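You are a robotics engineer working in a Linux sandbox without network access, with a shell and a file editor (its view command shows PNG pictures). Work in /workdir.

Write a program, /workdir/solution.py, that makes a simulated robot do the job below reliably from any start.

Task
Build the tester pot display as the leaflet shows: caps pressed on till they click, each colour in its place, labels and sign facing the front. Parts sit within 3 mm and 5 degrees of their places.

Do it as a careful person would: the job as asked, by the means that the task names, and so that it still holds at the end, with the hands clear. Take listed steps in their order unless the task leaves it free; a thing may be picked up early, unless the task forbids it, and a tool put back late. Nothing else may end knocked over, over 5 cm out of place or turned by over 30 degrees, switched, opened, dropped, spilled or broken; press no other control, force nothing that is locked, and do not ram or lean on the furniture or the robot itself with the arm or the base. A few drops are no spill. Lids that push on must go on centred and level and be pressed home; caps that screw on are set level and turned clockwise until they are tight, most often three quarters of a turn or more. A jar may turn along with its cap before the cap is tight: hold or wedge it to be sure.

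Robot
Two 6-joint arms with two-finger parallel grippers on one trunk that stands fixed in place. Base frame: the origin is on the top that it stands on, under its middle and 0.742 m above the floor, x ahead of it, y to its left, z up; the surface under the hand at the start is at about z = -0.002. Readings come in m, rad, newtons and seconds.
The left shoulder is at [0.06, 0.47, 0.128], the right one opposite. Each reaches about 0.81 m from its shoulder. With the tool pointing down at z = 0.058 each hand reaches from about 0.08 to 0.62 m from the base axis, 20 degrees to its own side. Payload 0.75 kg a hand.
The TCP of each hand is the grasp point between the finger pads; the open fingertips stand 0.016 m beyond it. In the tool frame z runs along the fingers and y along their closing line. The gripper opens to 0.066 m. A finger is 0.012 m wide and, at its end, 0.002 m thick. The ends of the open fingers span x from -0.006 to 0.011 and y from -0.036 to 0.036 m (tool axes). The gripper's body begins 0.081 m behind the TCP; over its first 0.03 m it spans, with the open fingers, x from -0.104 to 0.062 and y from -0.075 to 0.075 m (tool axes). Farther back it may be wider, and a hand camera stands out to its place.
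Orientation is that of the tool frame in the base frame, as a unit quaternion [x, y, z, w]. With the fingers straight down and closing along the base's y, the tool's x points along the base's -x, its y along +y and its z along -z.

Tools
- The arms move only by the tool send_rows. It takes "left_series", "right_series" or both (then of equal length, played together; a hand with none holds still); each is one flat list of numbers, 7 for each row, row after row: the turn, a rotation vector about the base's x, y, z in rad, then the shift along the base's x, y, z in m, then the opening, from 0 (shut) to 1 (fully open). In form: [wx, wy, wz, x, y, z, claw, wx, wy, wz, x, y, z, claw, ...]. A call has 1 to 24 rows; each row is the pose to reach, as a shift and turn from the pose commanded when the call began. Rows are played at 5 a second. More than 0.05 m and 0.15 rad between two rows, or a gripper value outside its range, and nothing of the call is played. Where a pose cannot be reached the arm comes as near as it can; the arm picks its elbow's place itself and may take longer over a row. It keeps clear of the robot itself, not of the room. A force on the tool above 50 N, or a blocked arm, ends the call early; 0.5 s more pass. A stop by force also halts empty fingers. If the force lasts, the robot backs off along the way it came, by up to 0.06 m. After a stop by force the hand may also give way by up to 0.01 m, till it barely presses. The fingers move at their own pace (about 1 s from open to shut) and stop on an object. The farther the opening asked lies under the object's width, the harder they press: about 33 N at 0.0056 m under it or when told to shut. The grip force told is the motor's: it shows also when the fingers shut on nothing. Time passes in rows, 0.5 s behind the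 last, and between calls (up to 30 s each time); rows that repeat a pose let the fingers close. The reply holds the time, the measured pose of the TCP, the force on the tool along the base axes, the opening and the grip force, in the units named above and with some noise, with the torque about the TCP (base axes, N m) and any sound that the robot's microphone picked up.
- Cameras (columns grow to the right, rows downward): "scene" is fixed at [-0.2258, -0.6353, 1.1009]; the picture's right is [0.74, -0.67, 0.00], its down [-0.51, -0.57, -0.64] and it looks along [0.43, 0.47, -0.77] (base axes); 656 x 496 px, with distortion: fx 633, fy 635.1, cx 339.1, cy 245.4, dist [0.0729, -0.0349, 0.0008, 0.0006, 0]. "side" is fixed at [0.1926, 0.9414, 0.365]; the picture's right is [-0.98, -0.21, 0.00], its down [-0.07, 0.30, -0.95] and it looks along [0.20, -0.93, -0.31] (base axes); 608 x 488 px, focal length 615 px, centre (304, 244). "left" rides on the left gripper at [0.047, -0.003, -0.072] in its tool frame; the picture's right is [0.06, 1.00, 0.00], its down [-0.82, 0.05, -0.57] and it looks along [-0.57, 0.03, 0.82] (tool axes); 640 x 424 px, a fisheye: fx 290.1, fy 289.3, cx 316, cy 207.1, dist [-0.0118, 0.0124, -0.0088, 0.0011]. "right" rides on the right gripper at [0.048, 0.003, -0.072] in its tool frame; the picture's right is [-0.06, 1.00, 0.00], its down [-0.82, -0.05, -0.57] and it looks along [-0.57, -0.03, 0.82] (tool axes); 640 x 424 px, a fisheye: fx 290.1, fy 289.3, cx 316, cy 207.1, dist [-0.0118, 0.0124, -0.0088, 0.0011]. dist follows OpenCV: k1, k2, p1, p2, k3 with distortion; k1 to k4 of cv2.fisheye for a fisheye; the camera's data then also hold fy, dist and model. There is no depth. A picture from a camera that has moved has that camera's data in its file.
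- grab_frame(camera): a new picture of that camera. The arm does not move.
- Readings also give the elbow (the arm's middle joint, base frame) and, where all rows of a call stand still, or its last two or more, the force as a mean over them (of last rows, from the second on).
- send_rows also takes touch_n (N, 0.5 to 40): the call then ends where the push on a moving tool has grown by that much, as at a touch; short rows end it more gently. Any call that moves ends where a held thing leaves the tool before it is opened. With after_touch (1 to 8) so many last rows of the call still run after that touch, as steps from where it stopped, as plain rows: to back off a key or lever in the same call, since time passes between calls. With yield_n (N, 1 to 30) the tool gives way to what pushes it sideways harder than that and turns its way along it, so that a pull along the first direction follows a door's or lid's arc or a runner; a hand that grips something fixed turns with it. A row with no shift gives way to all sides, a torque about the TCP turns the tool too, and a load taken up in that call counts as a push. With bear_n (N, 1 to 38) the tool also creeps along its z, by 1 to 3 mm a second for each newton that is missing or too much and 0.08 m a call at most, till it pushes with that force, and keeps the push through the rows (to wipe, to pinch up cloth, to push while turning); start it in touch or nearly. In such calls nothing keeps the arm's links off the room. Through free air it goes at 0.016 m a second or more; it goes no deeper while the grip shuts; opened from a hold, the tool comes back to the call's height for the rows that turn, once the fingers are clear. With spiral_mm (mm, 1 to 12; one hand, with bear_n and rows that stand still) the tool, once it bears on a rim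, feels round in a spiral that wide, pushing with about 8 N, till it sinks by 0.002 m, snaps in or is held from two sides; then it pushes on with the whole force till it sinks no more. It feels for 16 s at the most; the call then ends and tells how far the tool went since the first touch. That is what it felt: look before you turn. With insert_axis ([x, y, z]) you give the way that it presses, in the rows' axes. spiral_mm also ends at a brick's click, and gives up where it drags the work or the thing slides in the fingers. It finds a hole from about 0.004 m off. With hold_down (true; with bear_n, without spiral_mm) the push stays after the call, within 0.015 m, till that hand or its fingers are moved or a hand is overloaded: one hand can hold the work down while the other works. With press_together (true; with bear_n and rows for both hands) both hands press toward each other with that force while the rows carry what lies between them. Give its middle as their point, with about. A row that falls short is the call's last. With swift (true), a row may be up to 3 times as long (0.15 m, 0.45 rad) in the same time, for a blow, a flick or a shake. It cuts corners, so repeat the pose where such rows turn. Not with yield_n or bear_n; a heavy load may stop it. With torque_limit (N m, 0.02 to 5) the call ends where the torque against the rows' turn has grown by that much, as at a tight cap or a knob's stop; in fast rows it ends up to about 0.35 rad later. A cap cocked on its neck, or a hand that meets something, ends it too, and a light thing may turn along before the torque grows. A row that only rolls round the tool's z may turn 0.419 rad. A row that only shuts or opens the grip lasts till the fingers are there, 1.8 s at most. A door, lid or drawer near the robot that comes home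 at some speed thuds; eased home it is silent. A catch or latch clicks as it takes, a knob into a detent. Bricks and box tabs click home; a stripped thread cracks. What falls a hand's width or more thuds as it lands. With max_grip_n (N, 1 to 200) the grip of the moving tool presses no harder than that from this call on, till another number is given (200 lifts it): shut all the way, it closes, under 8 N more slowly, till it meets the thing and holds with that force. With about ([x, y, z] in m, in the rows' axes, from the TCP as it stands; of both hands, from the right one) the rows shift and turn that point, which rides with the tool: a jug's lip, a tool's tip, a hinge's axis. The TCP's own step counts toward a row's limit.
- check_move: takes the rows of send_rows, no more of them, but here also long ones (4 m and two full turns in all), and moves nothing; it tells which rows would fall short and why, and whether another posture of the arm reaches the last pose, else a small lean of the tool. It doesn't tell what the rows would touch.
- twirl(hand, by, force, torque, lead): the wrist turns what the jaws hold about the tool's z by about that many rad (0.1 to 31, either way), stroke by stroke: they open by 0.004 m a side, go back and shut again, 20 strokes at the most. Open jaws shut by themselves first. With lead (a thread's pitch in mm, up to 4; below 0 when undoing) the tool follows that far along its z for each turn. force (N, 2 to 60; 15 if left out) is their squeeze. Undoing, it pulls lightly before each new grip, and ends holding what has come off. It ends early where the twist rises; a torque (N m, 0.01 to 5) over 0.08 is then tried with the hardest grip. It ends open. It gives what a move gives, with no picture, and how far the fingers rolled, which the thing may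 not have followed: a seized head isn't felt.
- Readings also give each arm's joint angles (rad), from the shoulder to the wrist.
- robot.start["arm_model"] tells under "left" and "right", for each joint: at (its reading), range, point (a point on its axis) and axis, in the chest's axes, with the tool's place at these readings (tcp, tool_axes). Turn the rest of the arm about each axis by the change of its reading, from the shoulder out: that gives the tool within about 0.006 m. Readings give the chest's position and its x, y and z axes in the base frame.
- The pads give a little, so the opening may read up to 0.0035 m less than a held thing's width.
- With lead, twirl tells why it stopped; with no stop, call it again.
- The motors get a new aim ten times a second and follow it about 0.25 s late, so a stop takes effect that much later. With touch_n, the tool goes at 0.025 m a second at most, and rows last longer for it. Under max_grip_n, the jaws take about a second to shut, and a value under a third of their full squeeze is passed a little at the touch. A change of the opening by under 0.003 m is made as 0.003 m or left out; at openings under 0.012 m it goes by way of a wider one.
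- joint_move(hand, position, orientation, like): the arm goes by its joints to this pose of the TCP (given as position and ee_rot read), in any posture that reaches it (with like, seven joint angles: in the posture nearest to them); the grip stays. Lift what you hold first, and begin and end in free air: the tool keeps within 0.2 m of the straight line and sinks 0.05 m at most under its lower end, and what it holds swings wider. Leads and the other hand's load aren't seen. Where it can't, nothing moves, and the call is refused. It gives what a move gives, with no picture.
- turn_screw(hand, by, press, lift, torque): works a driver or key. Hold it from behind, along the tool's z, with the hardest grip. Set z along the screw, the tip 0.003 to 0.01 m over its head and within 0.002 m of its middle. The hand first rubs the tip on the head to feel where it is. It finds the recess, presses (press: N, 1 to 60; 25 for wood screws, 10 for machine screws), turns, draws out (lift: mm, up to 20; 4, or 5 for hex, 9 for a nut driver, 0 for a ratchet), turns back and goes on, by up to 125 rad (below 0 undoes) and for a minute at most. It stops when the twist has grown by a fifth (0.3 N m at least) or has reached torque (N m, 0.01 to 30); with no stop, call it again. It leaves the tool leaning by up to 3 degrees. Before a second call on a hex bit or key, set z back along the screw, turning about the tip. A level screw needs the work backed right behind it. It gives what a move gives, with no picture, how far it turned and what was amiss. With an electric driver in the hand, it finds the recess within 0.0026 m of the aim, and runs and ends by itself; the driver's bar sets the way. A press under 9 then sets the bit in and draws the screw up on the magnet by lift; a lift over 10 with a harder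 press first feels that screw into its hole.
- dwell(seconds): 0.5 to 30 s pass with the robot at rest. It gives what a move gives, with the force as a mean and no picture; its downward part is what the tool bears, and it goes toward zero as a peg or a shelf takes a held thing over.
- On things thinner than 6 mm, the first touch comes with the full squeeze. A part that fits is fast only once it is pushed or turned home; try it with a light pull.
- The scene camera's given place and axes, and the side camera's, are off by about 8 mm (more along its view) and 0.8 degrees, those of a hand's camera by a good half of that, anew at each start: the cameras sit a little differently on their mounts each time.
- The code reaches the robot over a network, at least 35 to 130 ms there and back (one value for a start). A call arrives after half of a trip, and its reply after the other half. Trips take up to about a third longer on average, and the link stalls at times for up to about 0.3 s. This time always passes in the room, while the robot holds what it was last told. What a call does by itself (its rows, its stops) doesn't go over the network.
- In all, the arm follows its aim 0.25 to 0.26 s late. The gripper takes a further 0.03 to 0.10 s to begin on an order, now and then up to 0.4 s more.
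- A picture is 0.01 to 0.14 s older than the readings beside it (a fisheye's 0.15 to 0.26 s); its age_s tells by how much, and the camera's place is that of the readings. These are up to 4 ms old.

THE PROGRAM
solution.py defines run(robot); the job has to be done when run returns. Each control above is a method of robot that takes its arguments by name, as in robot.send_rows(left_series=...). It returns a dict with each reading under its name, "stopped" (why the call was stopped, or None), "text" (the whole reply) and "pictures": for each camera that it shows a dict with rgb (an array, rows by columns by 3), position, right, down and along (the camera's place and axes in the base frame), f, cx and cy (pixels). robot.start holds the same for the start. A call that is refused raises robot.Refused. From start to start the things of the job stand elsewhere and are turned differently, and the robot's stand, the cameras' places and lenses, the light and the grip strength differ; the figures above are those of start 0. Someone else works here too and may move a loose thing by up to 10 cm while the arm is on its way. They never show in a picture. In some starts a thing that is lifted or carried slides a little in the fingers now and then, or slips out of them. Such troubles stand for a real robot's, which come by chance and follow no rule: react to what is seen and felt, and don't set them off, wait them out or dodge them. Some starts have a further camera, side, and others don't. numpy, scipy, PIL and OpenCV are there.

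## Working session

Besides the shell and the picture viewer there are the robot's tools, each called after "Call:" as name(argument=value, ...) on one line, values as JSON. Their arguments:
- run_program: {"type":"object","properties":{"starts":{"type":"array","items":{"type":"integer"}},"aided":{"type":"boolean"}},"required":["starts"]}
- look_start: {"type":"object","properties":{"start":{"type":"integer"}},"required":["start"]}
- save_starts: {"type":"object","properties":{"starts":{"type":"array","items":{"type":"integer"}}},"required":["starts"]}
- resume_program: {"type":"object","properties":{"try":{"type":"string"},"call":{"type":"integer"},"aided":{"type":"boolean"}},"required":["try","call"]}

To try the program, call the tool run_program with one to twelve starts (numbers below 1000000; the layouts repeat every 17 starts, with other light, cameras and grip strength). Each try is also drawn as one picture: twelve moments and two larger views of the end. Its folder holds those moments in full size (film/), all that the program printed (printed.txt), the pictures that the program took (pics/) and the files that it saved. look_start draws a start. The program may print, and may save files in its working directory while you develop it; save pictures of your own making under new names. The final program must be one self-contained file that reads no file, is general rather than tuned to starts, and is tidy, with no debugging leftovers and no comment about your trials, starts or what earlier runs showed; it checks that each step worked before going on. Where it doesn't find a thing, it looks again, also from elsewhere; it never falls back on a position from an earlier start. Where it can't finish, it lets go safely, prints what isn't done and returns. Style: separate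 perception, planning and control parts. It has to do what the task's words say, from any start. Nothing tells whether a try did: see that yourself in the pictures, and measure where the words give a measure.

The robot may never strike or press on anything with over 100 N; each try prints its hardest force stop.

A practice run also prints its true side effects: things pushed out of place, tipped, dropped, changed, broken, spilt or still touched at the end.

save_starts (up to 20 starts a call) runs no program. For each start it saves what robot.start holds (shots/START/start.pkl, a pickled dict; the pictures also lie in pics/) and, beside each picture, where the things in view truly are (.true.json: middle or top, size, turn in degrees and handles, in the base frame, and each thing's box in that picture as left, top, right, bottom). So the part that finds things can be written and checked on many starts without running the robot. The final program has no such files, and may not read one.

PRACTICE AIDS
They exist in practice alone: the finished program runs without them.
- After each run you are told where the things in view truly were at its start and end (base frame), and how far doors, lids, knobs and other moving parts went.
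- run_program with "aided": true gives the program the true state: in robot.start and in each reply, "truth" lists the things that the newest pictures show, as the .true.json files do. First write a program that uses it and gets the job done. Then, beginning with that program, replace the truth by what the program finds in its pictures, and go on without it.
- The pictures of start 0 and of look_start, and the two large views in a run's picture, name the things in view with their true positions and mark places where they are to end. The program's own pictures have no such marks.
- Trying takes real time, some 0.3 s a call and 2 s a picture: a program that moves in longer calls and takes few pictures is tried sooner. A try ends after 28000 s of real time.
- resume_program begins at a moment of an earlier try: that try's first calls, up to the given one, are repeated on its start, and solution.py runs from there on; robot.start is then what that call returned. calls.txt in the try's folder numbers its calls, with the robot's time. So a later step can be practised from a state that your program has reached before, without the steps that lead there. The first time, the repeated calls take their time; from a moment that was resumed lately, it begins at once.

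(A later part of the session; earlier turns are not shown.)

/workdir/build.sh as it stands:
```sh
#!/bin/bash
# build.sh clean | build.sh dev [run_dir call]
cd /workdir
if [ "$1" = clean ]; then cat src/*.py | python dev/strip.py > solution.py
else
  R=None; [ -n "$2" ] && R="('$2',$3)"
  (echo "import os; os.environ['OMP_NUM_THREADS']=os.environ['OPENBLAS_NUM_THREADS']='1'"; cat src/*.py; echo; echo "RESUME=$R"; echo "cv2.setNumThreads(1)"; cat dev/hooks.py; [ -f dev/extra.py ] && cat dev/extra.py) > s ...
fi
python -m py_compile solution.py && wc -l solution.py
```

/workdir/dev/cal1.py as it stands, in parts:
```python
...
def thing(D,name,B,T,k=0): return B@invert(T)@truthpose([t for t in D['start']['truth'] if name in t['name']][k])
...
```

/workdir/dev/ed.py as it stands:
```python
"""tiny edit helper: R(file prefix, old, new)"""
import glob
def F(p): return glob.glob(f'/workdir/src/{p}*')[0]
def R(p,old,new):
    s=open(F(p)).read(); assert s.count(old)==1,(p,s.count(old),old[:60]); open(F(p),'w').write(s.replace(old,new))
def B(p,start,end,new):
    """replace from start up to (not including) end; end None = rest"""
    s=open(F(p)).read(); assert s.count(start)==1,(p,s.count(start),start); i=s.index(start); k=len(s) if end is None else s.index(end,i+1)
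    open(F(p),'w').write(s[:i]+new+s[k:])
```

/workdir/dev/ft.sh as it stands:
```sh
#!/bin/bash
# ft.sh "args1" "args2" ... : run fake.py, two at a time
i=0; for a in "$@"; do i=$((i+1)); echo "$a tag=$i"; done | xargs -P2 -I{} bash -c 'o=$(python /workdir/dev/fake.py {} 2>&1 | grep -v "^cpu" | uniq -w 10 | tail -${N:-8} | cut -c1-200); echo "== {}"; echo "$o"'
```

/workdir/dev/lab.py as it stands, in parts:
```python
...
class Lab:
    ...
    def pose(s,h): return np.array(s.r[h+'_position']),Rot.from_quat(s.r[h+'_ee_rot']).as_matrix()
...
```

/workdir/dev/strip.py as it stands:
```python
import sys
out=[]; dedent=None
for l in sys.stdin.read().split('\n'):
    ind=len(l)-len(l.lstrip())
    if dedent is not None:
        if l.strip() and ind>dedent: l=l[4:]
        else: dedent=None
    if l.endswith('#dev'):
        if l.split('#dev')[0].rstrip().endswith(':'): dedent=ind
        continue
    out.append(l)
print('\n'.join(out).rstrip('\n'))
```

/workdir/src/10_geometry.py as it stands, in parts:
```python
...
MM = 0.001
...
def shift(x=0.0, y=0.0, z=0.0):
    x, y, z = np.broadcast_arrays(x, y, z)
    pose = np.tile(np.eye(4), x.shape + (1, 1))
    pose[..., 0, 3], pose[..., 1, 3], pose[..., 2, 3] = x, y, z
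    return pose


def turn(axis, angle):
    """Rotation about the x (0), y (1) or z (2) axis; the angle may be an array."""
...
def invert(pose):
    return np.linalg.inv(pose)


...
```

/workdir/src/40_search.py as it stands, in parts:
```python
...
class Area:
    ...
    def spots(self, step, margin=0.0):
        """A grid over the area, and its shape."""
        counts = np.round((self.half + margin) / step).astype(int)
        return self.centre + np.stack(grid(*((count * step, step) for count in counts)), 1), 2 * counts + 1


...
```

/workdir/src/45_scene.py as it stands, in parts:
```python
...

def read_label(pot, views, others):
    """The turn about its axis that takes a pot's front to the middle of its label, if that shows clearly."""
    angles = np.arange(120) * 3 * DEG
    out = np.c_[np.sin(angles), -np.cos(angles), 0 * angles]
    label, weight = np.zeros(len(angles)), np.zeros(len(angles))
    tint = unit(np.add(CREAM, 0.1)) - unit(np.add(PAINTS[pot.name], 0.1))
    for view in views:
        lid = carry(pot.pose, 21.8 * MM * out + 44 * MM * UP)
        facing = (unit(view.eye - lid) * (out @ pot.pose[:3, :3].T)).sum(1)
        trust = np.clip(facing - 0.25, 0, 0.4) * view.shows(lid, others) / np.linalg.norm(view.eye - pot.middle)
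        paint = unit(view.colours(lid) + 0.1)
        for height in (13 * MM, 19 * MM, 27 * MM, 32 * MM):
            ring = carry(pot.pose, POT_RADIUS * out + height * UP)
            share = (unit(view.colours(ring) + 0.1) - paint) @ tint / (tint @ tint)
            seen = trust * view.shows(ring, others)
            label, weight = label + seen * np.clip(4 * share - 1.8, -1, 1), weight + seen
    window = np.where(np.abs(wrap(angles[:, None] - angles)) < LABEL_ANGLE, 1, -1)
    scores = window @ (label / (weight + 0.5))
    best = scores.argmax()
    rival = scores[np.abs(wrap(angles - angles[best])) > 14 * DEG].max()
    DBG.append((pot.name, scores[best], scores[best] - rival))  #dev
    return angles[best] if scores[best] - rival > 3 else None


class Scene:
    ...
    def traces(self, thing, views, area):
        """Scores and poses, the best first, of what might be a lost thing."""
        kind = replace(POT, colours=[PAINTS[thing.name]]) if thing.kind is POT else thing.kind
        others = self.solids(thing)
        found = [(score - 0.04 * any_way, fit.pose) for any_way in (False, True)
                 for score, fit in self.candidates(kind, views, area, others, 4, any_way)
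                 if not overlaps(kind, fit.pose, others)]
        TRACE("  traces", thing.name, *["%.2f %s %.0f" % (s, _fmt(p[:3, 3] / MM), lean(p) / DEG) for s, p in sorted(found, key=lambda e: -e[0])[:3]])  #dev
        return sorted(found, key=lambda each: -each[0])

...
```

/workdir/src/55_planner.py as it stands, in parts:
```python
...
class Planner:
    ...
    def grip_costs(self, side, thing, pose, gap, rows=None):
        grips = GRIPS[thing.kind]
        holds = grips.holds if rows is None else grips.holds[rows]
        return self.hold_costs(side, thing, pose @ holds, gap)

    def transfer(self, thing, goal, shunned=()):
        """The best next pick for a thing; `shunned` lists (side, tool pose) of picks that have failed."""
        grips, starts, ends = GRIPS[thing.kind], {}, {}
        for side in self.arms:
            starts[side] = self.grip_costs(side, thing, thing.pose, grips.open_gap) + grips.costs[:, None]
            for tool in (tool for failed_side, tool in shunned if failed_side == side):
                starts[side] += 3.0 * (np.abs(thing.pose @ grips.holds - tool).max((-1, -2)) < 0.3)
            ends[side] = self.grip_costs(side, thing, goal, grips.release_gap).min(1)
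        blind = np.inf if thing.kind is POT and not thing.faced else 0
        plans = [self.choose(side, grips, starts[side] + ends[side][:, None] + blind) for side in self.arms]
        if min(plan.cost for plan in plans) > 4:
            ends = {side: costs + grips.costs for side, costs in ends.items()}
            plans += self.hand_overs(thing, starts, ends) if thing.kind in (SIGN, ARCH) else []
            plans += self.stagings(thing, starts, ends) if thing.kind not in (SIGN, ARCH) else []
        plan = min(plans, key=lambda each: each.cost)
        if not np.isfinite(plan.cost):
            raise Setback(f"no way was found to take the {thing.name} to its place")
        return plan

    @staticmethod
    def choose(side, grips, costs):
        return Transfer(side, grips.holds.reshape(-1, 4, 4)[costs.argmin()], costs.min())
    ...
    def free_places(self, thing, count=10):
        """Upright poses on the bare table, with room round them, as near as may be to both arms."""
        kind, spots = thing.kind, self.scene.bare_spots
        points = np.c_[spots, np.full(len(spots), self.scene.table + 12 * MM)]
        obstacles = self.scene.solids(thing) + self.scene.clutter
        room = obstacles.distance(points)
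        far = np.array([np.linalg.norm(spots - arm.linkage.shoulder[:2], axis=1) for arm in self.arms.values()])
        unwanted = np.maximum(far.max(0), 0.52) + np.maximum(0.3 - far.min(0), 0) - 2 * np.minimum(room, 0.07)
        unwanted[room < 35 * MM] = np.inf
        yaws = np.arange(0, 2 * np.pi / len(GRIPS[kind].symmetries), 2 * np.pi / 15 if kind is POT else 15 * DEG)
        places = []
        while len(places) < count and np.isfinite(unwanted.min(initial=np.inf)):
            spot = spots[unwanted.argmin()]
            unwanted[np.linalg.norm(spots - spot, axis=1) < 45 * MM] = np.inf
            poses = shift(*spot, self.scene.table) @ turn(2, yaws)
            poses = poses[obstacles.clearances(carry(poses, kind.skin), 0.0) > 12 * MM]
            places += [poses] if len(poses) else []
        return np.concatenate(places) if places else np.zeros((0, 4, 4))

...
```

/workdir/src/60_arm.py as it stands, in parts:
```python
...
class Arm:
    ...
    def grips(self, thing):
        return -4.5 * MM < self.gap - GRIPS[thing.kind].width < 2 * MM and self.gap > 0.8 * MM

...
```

```bash
cd /workdir/dev && python - <<'E'
from ed import *
R('45','''def read_label(''','''def rolled_level(kind, pose):
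    """Roll a round thing that lies on its side until its y axis is level, for the fingers close along that."""
    return pose @ turn(2, np.arctan2(pose[2, 1], pose[2, 0])) if kind.period == 0 and abs(pose[2, 2]) < 0.9 else pose


def read_label(''')
R('45','(score - 0.04 * any_way, fit.pose)','(score - 0.04 * any_way, rolled_level(kind, fit.pose))')
R('55','''        for side in self.arms:
            starts[side] = self.grip_costs(side, thing, thing.pose, grips.open_gap)''','''        start = shift(z=0 if thing.upright else 2 * MM) @ thing.pose
        for side in self.arms:
            starts[side] = self.grip_costs(side, thing, start, grips.open_gap)''')
R('55','''        return plan

    @staticmethod
    def choose''','''        return replace(plan, hold=invert(thing.pose) @ start @ plan.hold)

    @staticmethod
    def choose''')
R('55','unwanted[room < 35 * MM] = np.inf','unwanted[(room < 35 * MM) | (spots[:, 0] < 70 * MM)] = np.inf')
E
cd .. && ./build.sh dev && dev/ft.sh "2 skip=7 stop=9 drop:cap:1" "5 skip=12 stop=15 drop:long_post:1 move:short_shelf" "6 skip=7 stop=9 drop:cap:1" "7 skip=12 stop=13 drop:long_post:1"
```

```text
2557 solution.py
== 2 skip=7 stop=9 drop:cap:1 tag=1
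   !! ['drop', 'cap', '1']
Setback: the right arm was stopped: the held thing left the tool.
The display is built.
t 161 calls 145 seated 9/19 labels [0.0 0.0 0.0 0.0] held []
== 5 skip=12 stop=15 drop:long_post:1 move:short_shelf tag=2
   !! ['drop', 'long post', '1']
Setback: the right arm was stopped: the held thing left the tool.
Setback: no way was found to take the long post to its place.
Not done: long post, long post, short shelf.
t 77 calls 63 seated 12/19 labels [0.0 0.0 0.0 0.0 0.0 0.0 0.0] held []
== 6 skip=7 stop=9 drop:cap:1 tag=3
   !! ['drop', 'cap', '1']
Setback: the right arm was stopped: the held thing left the tool.
The display is built.
t 193 calls 155 seated 9/19 labels [0.0 0.0 0.0 0.0] held []
== 7 skip=12 stop=13 drop:long_post:1 tag=4
   !! ['drop', 'long post', '1']
Setback: the right arm was stopped: the held thing left the tool.
The display is built.
t 110 calls 89 seated 13/19 labels [0.0 0.0 0.0 0.0 0.0 0.0 0.0] held []
```

Call:
run_program(starts=[0,2,3,4,8], aided=true)

```text
start 0: the program ran to its end; ended at 1368 s after 1107 calls; force stops 0; side effects: none; picture: runs/032_start0/film.png
truly, at the start (base frame, m): display base middle [0.322, 0.086, 0.011], turned -98.0 degrees; short post middle [0.143, -0.366, 0.036], turned 31.0 degrees; short post middle [0.473, -0.057, 0.036], turned 98.0 degrees; long post middle [0.355, -0.324, 0.069], turned -112.0 degrees; long post middle [0.411, -0.346, 0.069], turned -112.0 degrees; long shelf middle [0.324, -0.128, 0.003], turned 170.0 degrees; short shelf middle [0.303, -0.21, 0.003], turned -8.0 degrees; sign arch middle [0.545, 0.35, 0.046], turned -100.0 degrees; header sign middle [0.621, -0.274, 0.038], turned -107.0 degrees; red tester pot middle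 [0.41, 0.379, 0.024], turned 64.0 degrees; orange tester pot middle [0.49, 0.446, 0.024], turned -126.0 degrees; yellow tester pot middle [0.177, 0.186, 0.024], turned -88.0 degrees; green tester pot middle [0.407, 0.455, 0.024], turned -134.0 degrees; teal tester pot middle [0.293, 0.471, 0.024], turned -67.0 degrees; blue tester pot middle [0.518, 0.142, 0.024], turned -165.0 degrees; purple tester pot middle [0.226, 0.288, 0.024], turned -66.0 degrees
truly, at the end (base frame, m): display base middle [0.322, 0.086, 0.011], turned -98.0 degrees; short post middle [0.311, -0.018, 0.046], turned -43.0 degrees; short post middle [0.34, 0.19, 0.046], turned 71.0 degrees; long post middle [0.399, 0.149, 0.074], turned 40.0 degrees; long post middle [0.378, 0.004, 0.074], turned 65.0 degrees; long shelf middle [0.325, 0.086, 0.069], turned -98.0 degrees; short shelf middle [0.388, 0.076, 0.119], turned -98.0 degrees; sign arch middle [0.388, 0.077, 0.164], turned -98.0 degrees; header sign middle [0.389, 0.078, 0.227], turned -98.0 degrees; red tester pot middle [0.276, 0.19, 0.044], turned -98.0 degrees; orange tester pot middle [0.267, 0.127, 0.044], turned -99.0 degrees; yellow tester pot middle [0.259, 0.063, 0.044], turned -98.0 degrees; green tester pot middle [0.25, 0.0, 0.044], turned -99.0 degrees; teal tester pot middle [0.333, 0.15, 0.094], turned -100.0 degrees; blue tester pot middle [0.324, 0.086, 0.094], turned -99.0 degrees; purple tester pot middle [0.316, 0.024, 0.094], turned -99.0 degrees
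Setback: the right arm was stopped: stopped in row 9 (right hand): the held thing left the tool; the commanded pose is now the measured one.
The display is built.
cpu 54

start 2: the program ran to its end; ended at 1430 s after 1152 calls; force stops 0; side effects: none; picture: runs/032_start2/film.png
truly, at the start (base frame, m): display base middle [0.372, -0.075, 0.009], turned -12.0 degrees; short post middle [0.185, -0.197, 0.035], turned -171.0 degrees; short post middle [0.494, -0.577, 0.035], turned 160.0 degrees; long post middle [0.326, -0.478, 0.067], turned -89.0 degrees; long post middle [0.386, -0.478, 0.067], turned -89.0 degrees; long shelf middle [0.376, -0.238, 0.001], turned 171.0 degrees; short shelf middle [0.272, -0.378, 0.001], turned -7.0 degrees; sign arch middle [0.5, 0.155, 0.044], turned -97.0 degrees; header sign middle [0.536, -0.446, 0.036], turned -63.0 degrees; red tester pot middle [0.351, 0.178, 0.022], turned -94.0 degrees; orange tester pot middle [0.446, 0.269, 0.022], turned -121.0 degrees; yellow tester pot middle [0.174, 0.02, 0.022], turned -85.0 degrees; green tester pot middle [0.362, 0.277, 0.022], turned -93.0 degrees; teal tester pot middle [0.192, 0.321, 0.022], turned 143.0 degrees; blue tester pot middle [0.422, 0.12, 0.022], turned -104.0 degrees; purple tester pot middle [0.267, 0.205, 0.022], turned 47.0 degrees
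truly, at the end (base frame, m): display base middle [0.372, -0.075, 0.009], turned -12.0 degrees; short post middle [0.27, -0.051, 0.045], turned 153.0 degrees; short post middle [0.476, -0.093, 0.045], turned -116.0 degrees; long post middle [0.314, 0.005, 0.072], turned -6.0 degrees; long post middle [0.457, -0.024, 0.072], turned -42.0 degrees; long shelf middle [0.372, -0.072, 0.067], turned 169.0 degrees; short shelf middle [0.386, -0.009, 0.117], turned 169.0 degrees; sign arch middle [0.385, -0.01, 0.162], turned -11.0 degrees; header sign middle [0.384, -0.009, 0.225], turned -11.0 degrees; red tester pot middle [0.266, -0.115, 0.042], turned -11.0 degrees; orange tester pot middle [0.328, -0.129, 0.042], turned -11.0 degrees; yellow tester pot middle [0.39, -0.142, 0.042], turned -11.0 degrees; green tester pot middle [0.453, -0.154, 0.042], turned -12.0 degrees; teal tester pot middle [0.309, -0.058, 0.092], turned -11.0 degrees; blue tester pot middle [0.373, -0.072, 0.092], turned -12.0 degrees; purple tester pot middle [0.435, -0.085, 0.092], turned -12.0 degrees
Setback: the orange is not where it was.
The display is built.
cpu 55

start 3: the program ran to its end; ended at 1381 s after 990 calls; force stops 0; side effects: none; picture: runs/032_start3/film.png
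truly, at the start (base frame, m): display base middle [0.314, -0.048, 0.004], turned -177.0 degrees; short post middle [0.346, -0.474, 0.03], turned 70.0 degrees; short post middle [0.498, -0.223, 0.03], turned 19.0 degrees; long post middle [0.402, -0.4, 0.062], turned -91.0 degrees; long post middle [0.462, -0.402, 0.062], turned -91.0 degrees; long shelf middle [0.335, -0.23, -0.004], turned 11.0 degrees; short shelf middle [0.334, -0.318, -0.004], turned 5.0 degrees; sign arch middle [0.478, 0.279, 0.039], turned -86.0 degrees; header sign middle [0.589, -0.336, 0.031], turned -99.0 degrees; red tester pot middle [0.321, 0.255, 0.017], turned -41.0 degrees; orange tester pot middle [0.396, 0.366, 0.017], turned -113.0 degrees; yellow tester pot middle [0.153, 0.096, 0.017], turned 119.0 degrees; green tester pot middle [0.304, 0.358, 0.017], turned -15.0 degrees; teal tester pot middle [0.175, 0.347, 0.017], turned -77.0 degrees; blue tester pot middle [0.464, 0.126, 0.017], turned 49.0 degrees; purple tester pot middle [0.189, 0.269, 0.017], turned -67.0 degrees
truly, at the end (base frame, m): display base middle [0.314, -0.048, 0.004], turned -177.0 degrees; short post middle [0.21, -0.056, 0.04], turned 132.0 degrees; short post middle [0.42, -0.047, 0.04], turned 22.0 degrees; long post middle [0.39, -0.112, 0.067], turned -63.0 degrees; long post middle [0.244, -0.119, 0.067], turned -51.0 degrees; long shelf middle [0.314, -0.052, 0.062], turned 3.0 degrees; short shelf middle [0.317, -0.116, 0.112], turned 3.0 degrees; sign arch middle [0.318, -0.115, 0.157], turned -178.0 degrees; header sign middle [0.318, -0.115, 0.22], turned -178.0 degrees; red tester pot middle [0.407, 0.017, 0.037], turned -179.0 degrees; orange tester pot middle [0.344, 0.014, 0.037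], turned -176.0 degrees; yellow tester pot middle [0.279, 0.011, 0.037], turned -179.0 degrees; green tester pot middle [0.215, 0.008, 0.037], turned -177.0 degrees; teal tester pot middle [0.378, -0.049, 0.087], turned -177.0 degrees; blue tester pot middle [0.315, -0.052, 0.087], turned -178.0 degrees; purple tester pot middle [0.25, -0.054, 0.087], turned -175.0 degrees
The display is built.
cpu 48

start 4: the program ran to its end; ended at 2339 s after 1557 calls; force stops 0; side effects: none; picture: runs/032_start4/film.png
truly, at the start (base frame, m): display base middle [0.391, -0.112, 0.009], turned -75.0 degrees; short post middle [0.568, -0.555, 0.035], turned 172.0 degrees; short post middle [0.119, -0.307, 0.035], turned 75.0 degrees; long post middle [0.507, -0.522, 0.067], turned -86.0 degrees; long post middle [0.566, -0.518, 0.067], turned -86.0 degrees; long shelf middle [0.147, -0.157, 0.001], turned -120.0 degrees; short shelf middle [0.403, -0.35, 0.001], turned 5.0 degrees; sign arch middle [0.471, 0.179, 0.044], turned -84.0 degrees; header sign middle [0.674, -0.42, 0.036], turned -101.0 degrees; red tester pot middle [0.325, 0.167, 0.022], turned -75.0 degrees; orange tester pot middle [0.391, 0.245, 0.022], turned -127.0 degrees; yellow tester pot middle [0.251, 0.076, 0.022], turned -15.0 degrees; green tester pot middle [0.316, 0.243, 0.022], turned -110.0 degrees; teal tester pot middle [0.236, 0.226, 0.022], turned -47.0 degrees; blue tester pot middle [0.409, 0.085, 0.022], turned -117.0 degrees; purple tester pot middle [0.167, 0.097, 0.022], turned -38.0 degrees
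truly, at the end (base frame, m): display base middle [0.391, -0.112, 0.009], turned -75.0 degrees; short post middle [0.42, -0.213, 0.045], turned -120.0 degrees; short post middle [0.367, -0.009, 0.045], turned -37.0 degrees; long post middle [0.437, -0.024, 0.072], turned -22.0 degrees; long post middle [0.474, -0.165, 0.072], turned -81.0 degrees; long shelf middle [0.394, -0.111, 0.067], turned -75.0 degrees; short shelf middle [0.455, -0.095, 0.117], turned -75.0 degrees; sign arch middle [0.089, 0.139, 0.036], turned 165.0 degrees; header sign middle [0.674, -0.42, 0.036], turned -101.0 degrees; red tester pot middle [0.307, -0.035, 0.042], turned -76.0 degrees; orange tester pot middle [0.324, -0.097, 0.042], turned -77.0 degrees; yellow tester pot middle [0.34, -0.157, 0.042], turned -75.0 degrees; green tester pot middle [0.357, -0.219, 0.042], turned -75.0 degrees; teal tester pot middle [0.378, -0.05, 0.092], turned -76.0 degrees; blue tester pot middle [0.394, -0.11, 0.092], turned -75.0 degrees; purple tester pot middle [0.411, -0.173, 0.092], turned -76.0 degrees
Setback: the base is not where it was.
Setback: the base is not where it was.
Setback: the base is not where it was.
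Setback: the base is not where it was.
Setback: the base is not where it was.
Setback: the base is not where it was.
Setback: the base is not where it was.
Setback: the base is not where it was.
Not done: arch, sign.
cpu 129

start 8: the program ran to its end; ended at 1344 s after 952 calls; force stops 0; side effects: none; picture: runs/032_start8/film.png
truly, at the start (base frame, m): display base middle [0.327, 0.04, 0.013], turned 3.0 degrees; short post middle [0.149, -0.264, 0.039], turned -29.0 degrees; short post middle [0.466, -0.501, 0.039], turned -89.0 degrees; long post middle [0.359, -0.38, 0.071], turned -91.0 degrees; long post middle [0.419, -0.381, 0.071], turned -91.0 degrees; long shelf middle [0.278, -0.153, 0.005], turned 6.0 degrees; short shelf middle [0.273, -0.27, 0.005], turned -14.0 degrees; sign arch middle [0.524, 0.285, 0.048], turned -96.0 degrees; header sign middle [0.523, -0.388, 0.04], turned -96.0 degrees; red tester pot middle [0.349, 0.309, 0.026], turned 92.0 degrees; orange tester pot middle [0.463, 0.37, 0.026], turned -22.0 degrees; yellow tester pot middle [0.14, 0.172, 0.026], turned -58.0 degrees; green tester pot middle [0.381, 0.396, 0.026], turned -100.0 degrees; teal tester pot middle [0.196, 0.293, 0.026], turned -62.0 degrees; blue tester pot middle [0.454, 0.184, 0.026], turned -123.0 degrees; purple tester pot middle [0.278, 0.293, 0.026], turned -97.0 degrees
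truly, at the end (base frame, m): 
Setback: the left arm was stopped: stopped in row 8 (left hand): the held thing left the tool; the commanded pose is now the measured one.
Setback: the base is not where it was.
Setback: the base is not where it was.
Setback: the right arm was stopped: stopped in row 10 (right hand): the held thing left the tool; the commanded pose is now the measured one.
Setback: no way was found to take the short shelf to its place.
Setback: no way was found to take the short shelf to its place.
Setback: no way was found to take the short shelf to its place.
Setback: no way was found to take the short shelf to its place.
Setback: no way was found to take the short shelf to its place.
Not done: short shelf, pink, grey, arch, sign.
cpu 51
```

```bash
cd /workdir && ls && wc -l src/* && cat src/80_job.py
```

```text
__pycache__
backup
build.sh
data
dev
pics
runs
shots
solution.py
src
start0
view
   151 src/10_geometry.py
   177 src/20_solids.py
   171 src/25_kit.py
    67 src/27_kinds.py
   255 src/30_view.py
   129 src/40_search.py
   179 src/42_calibration.py
   311 src/45_scene.py
    69 src/48_leaflet.py
    70 src/50_grips.py
   260 src/55_planner.py
   196 src/60_arm.py
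   178 src/70_worker.py
   276 src/80_job.py
  2489 total


# ======================================================================================
# Control: the job
# ======================================================================================

class Job(Worker):
    STATIONS = ((0.25, 0.36, (1.2, -0.2, -1.6, -2.8)), (0.42, 0.30, (-2.8, -1.5, 0, 1.5)),
                (0.30, 0.08, (1.3, 0, -1.4, -2.8)))
    BASE_VIEWS = ((0, 0, 0.01), (1.3, 0.3, 0.09), (-1.3, 0.3, 0.09), (0, 0.55, 0.16), (2.5, 0, 0.04), (-2.5, 0, 0.04))
    LOOKOUTS = [(x, y) for x in (0.2, 0.48) for y in (-0.45, -0.22, 0.0, 0.22, 0.45)]
    MOST_TRIES = 7

    def __init__(self, robot):
        super().__init__(robot)
        self.steps, self.placed = leaflet_steps(), {}
        self.tries, self.shunned = Counter(), []
        self.base_moved = self.reviewed = False

    # ---- the first look round, from above everything

    def tour(self, arm, tools):
        views = []
        for joints in arm.linkage.solve(np.array(tools)):
            if arm.linkage.allows(joints):
                arm.follow([joints])
                views.append(self.look(arm))
        return views

    def leave(self, arm):
        arm.follow([arm.home])
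        arm.parked = True

    def round_the_base(self, arm, centre):
        outward = np.arctan2(*(centre - arm.linkage.shoulder[:2])[::-1])
        for yaw, tilt, distance in self.BASE_VIEWS:
            tools = np.array([shift(*centre) @ turn(2, outward) @ shift(-back) @ turn(2, yaw)
                              @ hand_pose(0.04 - distance, 0, 0.18, 0, tilt) for back in (0.05, 0.08, 0.11, 0.14)])
            yield tools[arm.linkage.allows(arm.linkage.solve(tools)).argmax()]

    def survey(self):
        for arm in self.arms.values():
            arm.relax()
            self.leave(arm)
        views = []
        for arm in self.arms.values():
            sign = arm.stated.sign
            seen = self.tour(arm, [hand_pose(x, sign * y, 0.22, sign * yaw, 0.25)
                                   for x, y, yaws in self.STATIONS for yaw in yaws])
            self.leave(arm)
            arm.eye.balance(seen)
            arm.eye.sight_fingers(seen[:5], search=True)
            views += [arm.eye.place(view) for view in seen]
        base = glimpse_base(views)
        if base is None:
            raise Setback("the base was not found")
        for arm in self.arms.values():
            tools = list(self.round_the_base(arm, base[:2, 3]))
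            views += self.tour(arm, tools[:-2])
            arm.set_gap(20 * MM)
            views += self.tour(arm, tools[-2:])
            arm.opening = 1.0
            self.leave(arm)
        self.scene.set_base(calibrate_on_base({side: arm.eye for side, arm in self.arms.items()}, views, base))
        self.scene.take_stock(views)
        self.scene.map_table(views)
        TRACE("stock", [thing.name for thing in self.scene.lost], [pot.name for pot in self.scene.of(POT) if not pot.faced])  #dev
        for thing in list(self.scene.lost):
            self.follow_traces(thing, views, WORKSPACE) or self.seek(thing)

    # ---- looking again

    def look_over(self, x, y, half):
        return self.inspect(lattice((-1, 0, 1), (-1, 0, 1), [0]) * half / MM + [x, y, self.scene.table + 40 * MM], 0.25, count=3)

    def follow_traces(self, thing, views, area):
        """Take a close look at whatever might be a lost thing; tells whether it was found."""
        tried = []
        for score, pose in self.scene.traces(thing, views, area):
            middle = carry(pose, thing.kind.middle)
            if score < 0.4 * thing.kind.sure or len(tried) == 3 or any(np.linalg.norm(middle - each) < 25 * MM for each in tried):
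                continue
            tried.append(middle)
            self.scene.regain(thing, pose)
            with suppress(Setback):
                close = self.inspect(carry(pose, thing.kind.skin[::5]), 0.13 + thing.kind.reach, count=3, without=[thing])
                for score, thing.pose in self.scene.traces(thing, close, Area(*middle[:2], 40 * MM))[:1]:
                    if score > thing.kind.sure:
                        self.scene.note_stand(thing)
                        return True
            self.scene.lose(thing)
        return False

    def seek(self, thing):
        """Look for a lost thing: round where it was last seen, then all over the table."""
        spots = self.LOOKOUTS
        if thing.pose is not None:
            last = thing.middle[:2]
            spots = [last] + sorted(spots, key=lambda spot: np.linalg.norm(spot - last))
        for spot in spots:
            with suppress(Setback):
                if self.follow_traces(thing, self.look_over(*spot, 0.1), Area(*spot, 0.2)):
                    return

    def find_label(self, pot):
        views = []
        while not pot.faced and pot.upright:
            if len(views) >= 6:
                raise Missing(pot)
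            views = self.inspect(carry(pot.pose, POT.skin[::3]), 0.16, count=2, without=[pot], earlier=views)
            fit, _ = self.scene.resight(pot, views)
            if fit.support < 0.42:
                raise Missing(pot)
            pot.pose = fit.pose
            self.scene.face(pot, views)

    # ---- the leaflet's steps

    def part_for(self, step):
        for thing in [thing for thing in self.scene.lost if thing.name == step.name]:
            self.seek(thing)
        goal = (self.scene.base.pose @ step.seat)[:3, 3]
        loose = [thing for thing in self.scene.things if thing.name == step.name and thing.seat is None]
        if not loose:
            self.tries[step] += 2
            raise Setback(f"the {step.name} was not found")
        return min(loose, key=lambda thing: np.linalg.norm(thing.middle - goal))

    def fetch(self, step):
        """Get a step's part into a hand, held so that it can go to its seat."""
        thing = self.part_for(step)
        for _ in range(4):
            if thing.kind is POT:
                self.find_label(thing)
            plan = self.planner.transfer(thing, self.scene.base.pose @ step.seat, self.shunned)
            TRACE("STEP", step.name, plan.side, "%.1f" % plan.cost, "stage" * (plan.stage is not None), "air" * (plan.other_hold is not None), "tilt %.0f" % ((np.pi - lean(plan.hold)) / DEG))  #dev
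            arm = self.arms[plan.side]
            self.shunned.append((plan.side, thing.pose @ plan.hold))
            self.pick(arm, thing, plan.hold)
            if plan.stage is None:
                return arm
            if plan.other_hold is not None:
                self.hand_over(arm, plan.stage, plan.other_hold)
                return self.other(arm)
            self.set_down(arm, plan.stage)
        raise Setback(f"the {thing.name} could not be taken the right way")

    def carry_out(self, step):
        arm = next((arm for arm in self.arms.values() if arm.held), None) or self.fetch(step)
        thing, clicks = arm.held, arm.clicks
        thing.seat = self.insert(arm, step)
        thing.pose, self.placed[step] = self.scene.base.pose @ thing.seat, thing
        thing.checked = thing.kind is not POT and (thing.kind is not CAP or arm.clicks > clicks)
        self.confirm([thing], [self.look(arm)], 2.5 * MM)

    def confirm(self, things, views, tolerance):
        """Make sure that parts sit in their places; whatever seems not to gets a second look."""
        for thing, (_, miss) in zip(things, self.scene.sight_seated(things, views)):
            if miss > tolerance:
                close = self.inspect(carry(thing.pose, thing.kind.skin[::3]), 0.12 + thing.kind.reach, count=2, without=[thing])
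                pose, miss = self.scene.sight_seated([thing], close)[0]
                if miss > tolerance and self.undo(thing, pose):
                    raise Setback(f"the {thing.name} does not sit right") if np.isfinite(miss) else Missing(thing)

    def undo(self, thing, pose):
        """Have a part placed anew, unless others rest on it."""
        step = next(step for step, placed in self.placed.items() if placed is thing)
        later = [each.kind for each in self.steps[self.steps.index(step):] if each in self.placed]
        if thing.kind is not POT and (set(later) != {thing.kind} or thing.kind is CAP and thing.checked):
            print(f"The {thing.name} seems to sit a little off its place.")
            return False
        del self.placed[step]
        thing.pose, thing.seat, self.reviewed = pose, None, False
        return True

    def press_home(self, cap):
        self.press_cap(cap)
        if not cap.checked:
            self.confirm([cap], self.inspect(carry(cap.pose, CAP.skin), 0.14, without=[cap]), 2.5 * MM)
            raise Setback("the cap has not clicked")

    def check_labels(self, pots):
        """Look at some pots from the front, and have those turned whose labels are off."""
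        out = np.array([[np.sin(angle), -np.cos(angle), 0] for angle in (-LABEL_ANGLE, 0, LABEL_ANGLE)])
        points = np.vstack([carry(pot.pose, (POT_RADIUS + MM) * out + 25 * MM * UP) for pot in pots])
        normals = np.tile(out @ self.scene.base.pose[:3, :3].T, (len(pots), 1))
        views = self.inspect(points, 0.16, normals, count=3)
        self.confirm(pots, views, 3 * MM)
        for pot in pots:
            turned, pot.checked = self.scene.label_turn(pot, views), True
            self.tries[pot] += 1
            if turned is not None and abs(turned) > (1.7 + 0.8 * self.tries[pot]) * DEG:
                self.undo(pot, pot.pose @ turn(2, turned))

    def review(self):
        """A last look at the whole display."""
        things = list(self.placed.values())
        points = np.array([carry(thing.pose, thing.kind.middle + [0, -23 * MM, 0]) for thing in things])
        front = np.tile(-self.scene.base.pose[:3, 1], (len(points), 1))
        self.confirm(things, self.inspect(points, 0.26, front, count=3), 4 * MM)
        self.reviewed = True

    # ---- the order of work

    def next_task(self):
        """What has to be done next, as a method and its arguments; None once all is done."""
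        step = next((step for step in self.steps if step not in self.placed), None)
        caps, pots = ([thing for thing in self.placed.values() if thing.kind is kind and not thing.checked]
                      for kind in (CAP, POT))
        if self.scene.base is None:
            return self.survey,
        if self.base_moved:
            return self.find_base,
        if caps:
            return self.press_home, caps[0]
        if pots and (step is None or step.kind is not POT):
            return self.check_labels, tuple(pots)
        if step:
            return self.carry_out, step
        return None if self.reviewed else (self.review,)

    def find_base(self):
        self.scene.find_display(self.look_over(*self.scene.base.pose[:2, 3], 0.15))
        self.base_moved = False

    def recover(self, setback):
        """After a setback, note what is no longer where it was, and free the hands unless they can go on."""
        missing = getattr(setback, "thing", None)
        self.base_moved |= missing is not None and missing is self.scene.base
        if missing is not None and missing is not self.scene.base and not missing.held:
            self.scene.lose(missing)
        for arm in self.arms.values():
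            arm.relax()
            if arm.held:
                arm.set_gap(0)
                if not arm.grips(arm.held):
                    self.scene.lose(arm.held)
                    arm.held = None
                elif not self.base_moved and arm.held.kind is not SIGN:
                    self.put_aside(arm)

    def put_aside(self, arm):
        self.set_down(arm, self.planner.place_aside(arm.side))

    def build(self):
        while task := self.next_task():
            self.scene.base is None or SNAPSHOT(self)  #dev
            self.tries[task[-1]] += 1
            if self.tries[task[-1]] > self.MOST_TRIES:
                return
            try:
                task[0](*task[1:])
                self.shunned.clear()
            except Setback as setback:
                print(f"Setback: {setback}.")
                TRACE("SETBACK", setback)  #dev
                with suppress(Setback):
                    self.recover(setback)

    def finish(self):
        """Let go of anything still held, clear the hands, and tell what is not done."""
        for arm in self.arms.values():
            with suppress(Setback):
                if arm.held:
                    self.put_aside(arm)
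            with suppress(Setback):
                self.park(arm)
        undone = [step.name for step in self.steps if step not in self.placed or not self.placed[step].checked]
        print("Not done: " + ", ".join(undone) + "." if undone else "The display is built.")


def run(robot):
    job = Job(robot)
    job = RESTORE(job)  #dev
    job.build()
    job.finish()
```

```bash
cd /workdir && cat src/70_worker.py
```

```text
# ======================================================================================
# Control: looking, picking and placing
# ======================================================================================

class Worker:
    """The skills of the two arms. One arm works at a time, while the other waits at its home posture."""

    PROBES = ((0, 0), (0, 0), (0, 1), (0, -1), (1, 0), (-1, 0), (0, 1.8), (0, -1.8))

    def __init__(self, robot):
        self.arms = {side: Arm(robot, side) for side in ("left", "right")}
        self.scene = Scene()
        self.planner = Planner(self.scene, self.arms)

    def other(self, arm):
        return self.arms["right" if arm.side == "left" else "left"]

    def look(self, arm):
        other = self.other(arm)
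        return arm.look(arm_solids(other.linkage, other.joints))

    # ---- moving

    def travel(self, arm, joints, gap=None):
        self.park(self.other(arm))
        self.go(arm, joints, gap)

    def go(self, arm, joints, gap=None):
        vias = self.planner.path(arm.side, joints, max(arm.gap, gap or 0))
        arm.opening = arm.opening if gap is None else gap / FULL_GAP
        arm.follow(vias)
        if gap is not None and abs(arm.gap - gap) > 3 * MM:
            arm.set_gap(gap)

    def park(self, arm):
        if not arm.parked:
            self.go(arm, arm.home)
            arm.parked = True

    def back_off(self, arm):
        arm.line_to(arm.tool @ shift(z=-Planner.BACK_OFF))

    def inspect(self, points, distance, normals=None, count=1, without=(), earlier=()):
        """Pictures of some points, from different directions."""
        views = list(earlier)
        for _ in range(count):
            side, joints = self.planner.viewpoint(points, distance, normals, views, without)
            self.travel(self.arms[side], joints, FULL_GAP)
            views.append(self.look(self.arms[side]))
        return views

    # ---- picking

    def track(self, arm, thing, span):
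        fit, score = self.scene.resight(thing, [self.look(arm)], span)
        TRACE("  track", thing.name, "score %.2f" % score, DBG[-1], "moved", to_twist(invert(thing.pose) @ fit.pose) / UNITS)  #dev
        if fit.support < 0.42:
            raise Missing(thing)
        thing.pose = fit.pose

    def take_hold(self, arm, thing, hold):
        """From right behind a hold, go in and close the fingers; where that fails, come back."""
        self.track(arm, thing, 12 * MM)
        try:
            arm.line_to(thing.pose @ hold @ shift(z=-4 * MM))
            self.track(arm, thing, 4 * MM)
            for _ in range(3):
                arm.creep(thing.pose @ hold, PADS[None])
                if np.linalg.norm(carry(arm.tool, PADS) - carry(thing.pose @ hold, PADS)) < 1.3 * MM:
                    break
            arm.set_gap(0)
            TRACE("  gap %.1f" % (arm.gap / MM), "hold off", to_twist(invert(hold) @ invert(thing.pose) @ arm.tool) / UNITS)  #dev
            if not arm.grips(thing):
                raise Missing(thing)
        except Setback:
            arm.set_gap(GRIPS[thing.kind].open_gap)
            self.back_off(arm)
            raise
        strayed = to_twist(invert(thing.pose @ hold @ shift(*PADS)) @ arm.tool @ shift(*PADS))
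        strayed *= [1, 0, 1, 0.5, 1, 1 if thing.kind.period == 0 else 0.5]
        arm.held, arm.hold = thing, hold @ shift(*PADS) @ from_twist(strayed) @ shift(*-PADS)
        thing.held, thing.seat = True, None

    def pick(self, arm, thing, hold):
        self.travel(arm, arm.linkage.solve(thing.pose @ hold @ shift(z=-Planner.BACK_OFF)), GRIPS[thing.kind].open_gap)
        self.take_hold(arm, thing, hold)
        arm.line_to(shift(z=Planner.RISE) @ arm.tool)

    def check_hold(self, arm):
        """Look how the held thing sits in the fingers; gives the picture."""
        thing, view = arm.held, self.look(arm)
        if not arm.grips(thing):
            raise Setback(f"the {thing.name} has left the fingers")
        thing.pose = sight_held(thing, arm.hold, view)
        arm.hold = invert(thing.pose) @ view.tool
        return view

    def hand_over(self, giver, place, hold):
        thing, taker = giver.held, self.other(giver)
        self.travel(giver, giver.linkage.solve(place @ giver.hold))
        self.check_hold(giver)
        self.go(taker, taker.linkage.solve(thing.pose @ hold @ shift(z=-Planner.BACK_OFF)), GRIPS[thing.kind].open_gap)
        self.take_hold(taker, thing, hold)
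        giver.held = None
        giver.set_gap(GRIPS[thing.kind].open_gap)
        self.back_off(giver)

    # ---- placing

    def aim_at(self, arm, step):
        """Where the seat is, as the camera that rides with the held part sees it."""
        view = self.check_hold(arm)
        if step.support == "table":
            return self.scene.base.pose @ step.seat
        return self.scene.sight_seat(step, [view], arm.held.solids)

    def insert(self, arm, step):
        """Set the held part into its seat and let go; gives which of the seat's like poses it took."""
        seat = self.scene.base.pose @ step.seat
        way_round = invert(seat) @ self.planner.placing(arm.side, arm.held, arm.hold, seat)
        self.travel(arm, arm.linkage.solve(seat @ way_round @ step.way_in(step.depth + 25 * MM) @ arm.hold))
        seat = self.aim_at(arm, step)
        for x, y in np.array(self.PROBES) * step.play:
            arm.line_to(seat @ way_round @ step.way_in(step.depth + 10 * MM) @ arm.hold, 0.04)
            seat = self.aim_at(arm, step)
            if self.lower(arm, step, seat @ shift(x, y) @ way_round):
                self.let_go(arm)
                return step.seat @ way_round
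            arm.line_to(shift(z=16 * MM) @ arm.tool, 0.04)
        raise Setback(f"the {step.name} does not go into its place")

    def lower(self, arm, step, seat):
        """Go down in short strokes, pushing a little harder where the part stalls; tells whether it went in."""
        def height():
            return carry(invert(seat) @ arm.held.pose, step.feet)[:, 2]

        def stroke(level, free):
            arm.creep(seat @ step.way_in(level) @ arm.hold, carry(invert(arm.hold), step.feet), free)
            TRACE("  lower", carry(invert(seat) @ arm.held.pose, step.feet) / MM - step.feet / MM, arm.force[2:])  #dev

        for clearance in (6 * MM, 2.5 * MM):
            stroke(step.depth + clearance, True)
        stalls = 0
        while height().mean() > 0.8 * MM and stalls < step.pushes:
            before = height().mean()
            stroke(max(before - 3.5 * MM, -MM) - stalls * 2 * MM, False)
            stalls += before - height().mean() < 1.3 * MM
            if stalls and height().mean() < 2.5 * MM:
                break
        self.check_hold(arm)
        TRACE("  height", height() / MM)  #dev
        return height().max() < np.clip(step.depth - 12 * MM, 3 * MM, 8 * MM)

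    def let_go(self, arm):
        thing = arm.held
        arm.relax()
        arm.held, thing.held = None, False
        arm.set_gap(GRIPS[thing.kind].release_gap)
        self.back_off(arm)

    def set_down(self, arm, place):
        thing = arm.held
        self.insert(arm, Step(thing.name, thing.kind, invert(self.scene.base.pose) @ place, "table", 0.0))
        self.scene.stand_on_table(thing)

    def press_cap(self, cap):
        """Press on a cap with the shut fingertips, until it clicks."""
        side, hold, tip = self.planner.pressing(cap)
        arm = self.arms[side]
        self.travel(arm, arm.linkage.solve(shift(z=25 * MM) @ cap.pose @ hold), 0.0)
        pose = self.scene.sight_seated([cap], [self.look(arm)])[0][0]
        arm.line_to(shift(z=10 * MM) @ pose @ hold)
        for height in (7 * MM, 4 * MM, 0.5 * MM):
            arm.creep(shift(z=height) @ pose @ hold, tip[None], free=height > 2 * MM)
        cap.checked = arm.bear_down(tip, carry(pose @ hold, tip), 38)
        arm.line_to(shift(z=Planner.RISE) @ arm.tool)
```

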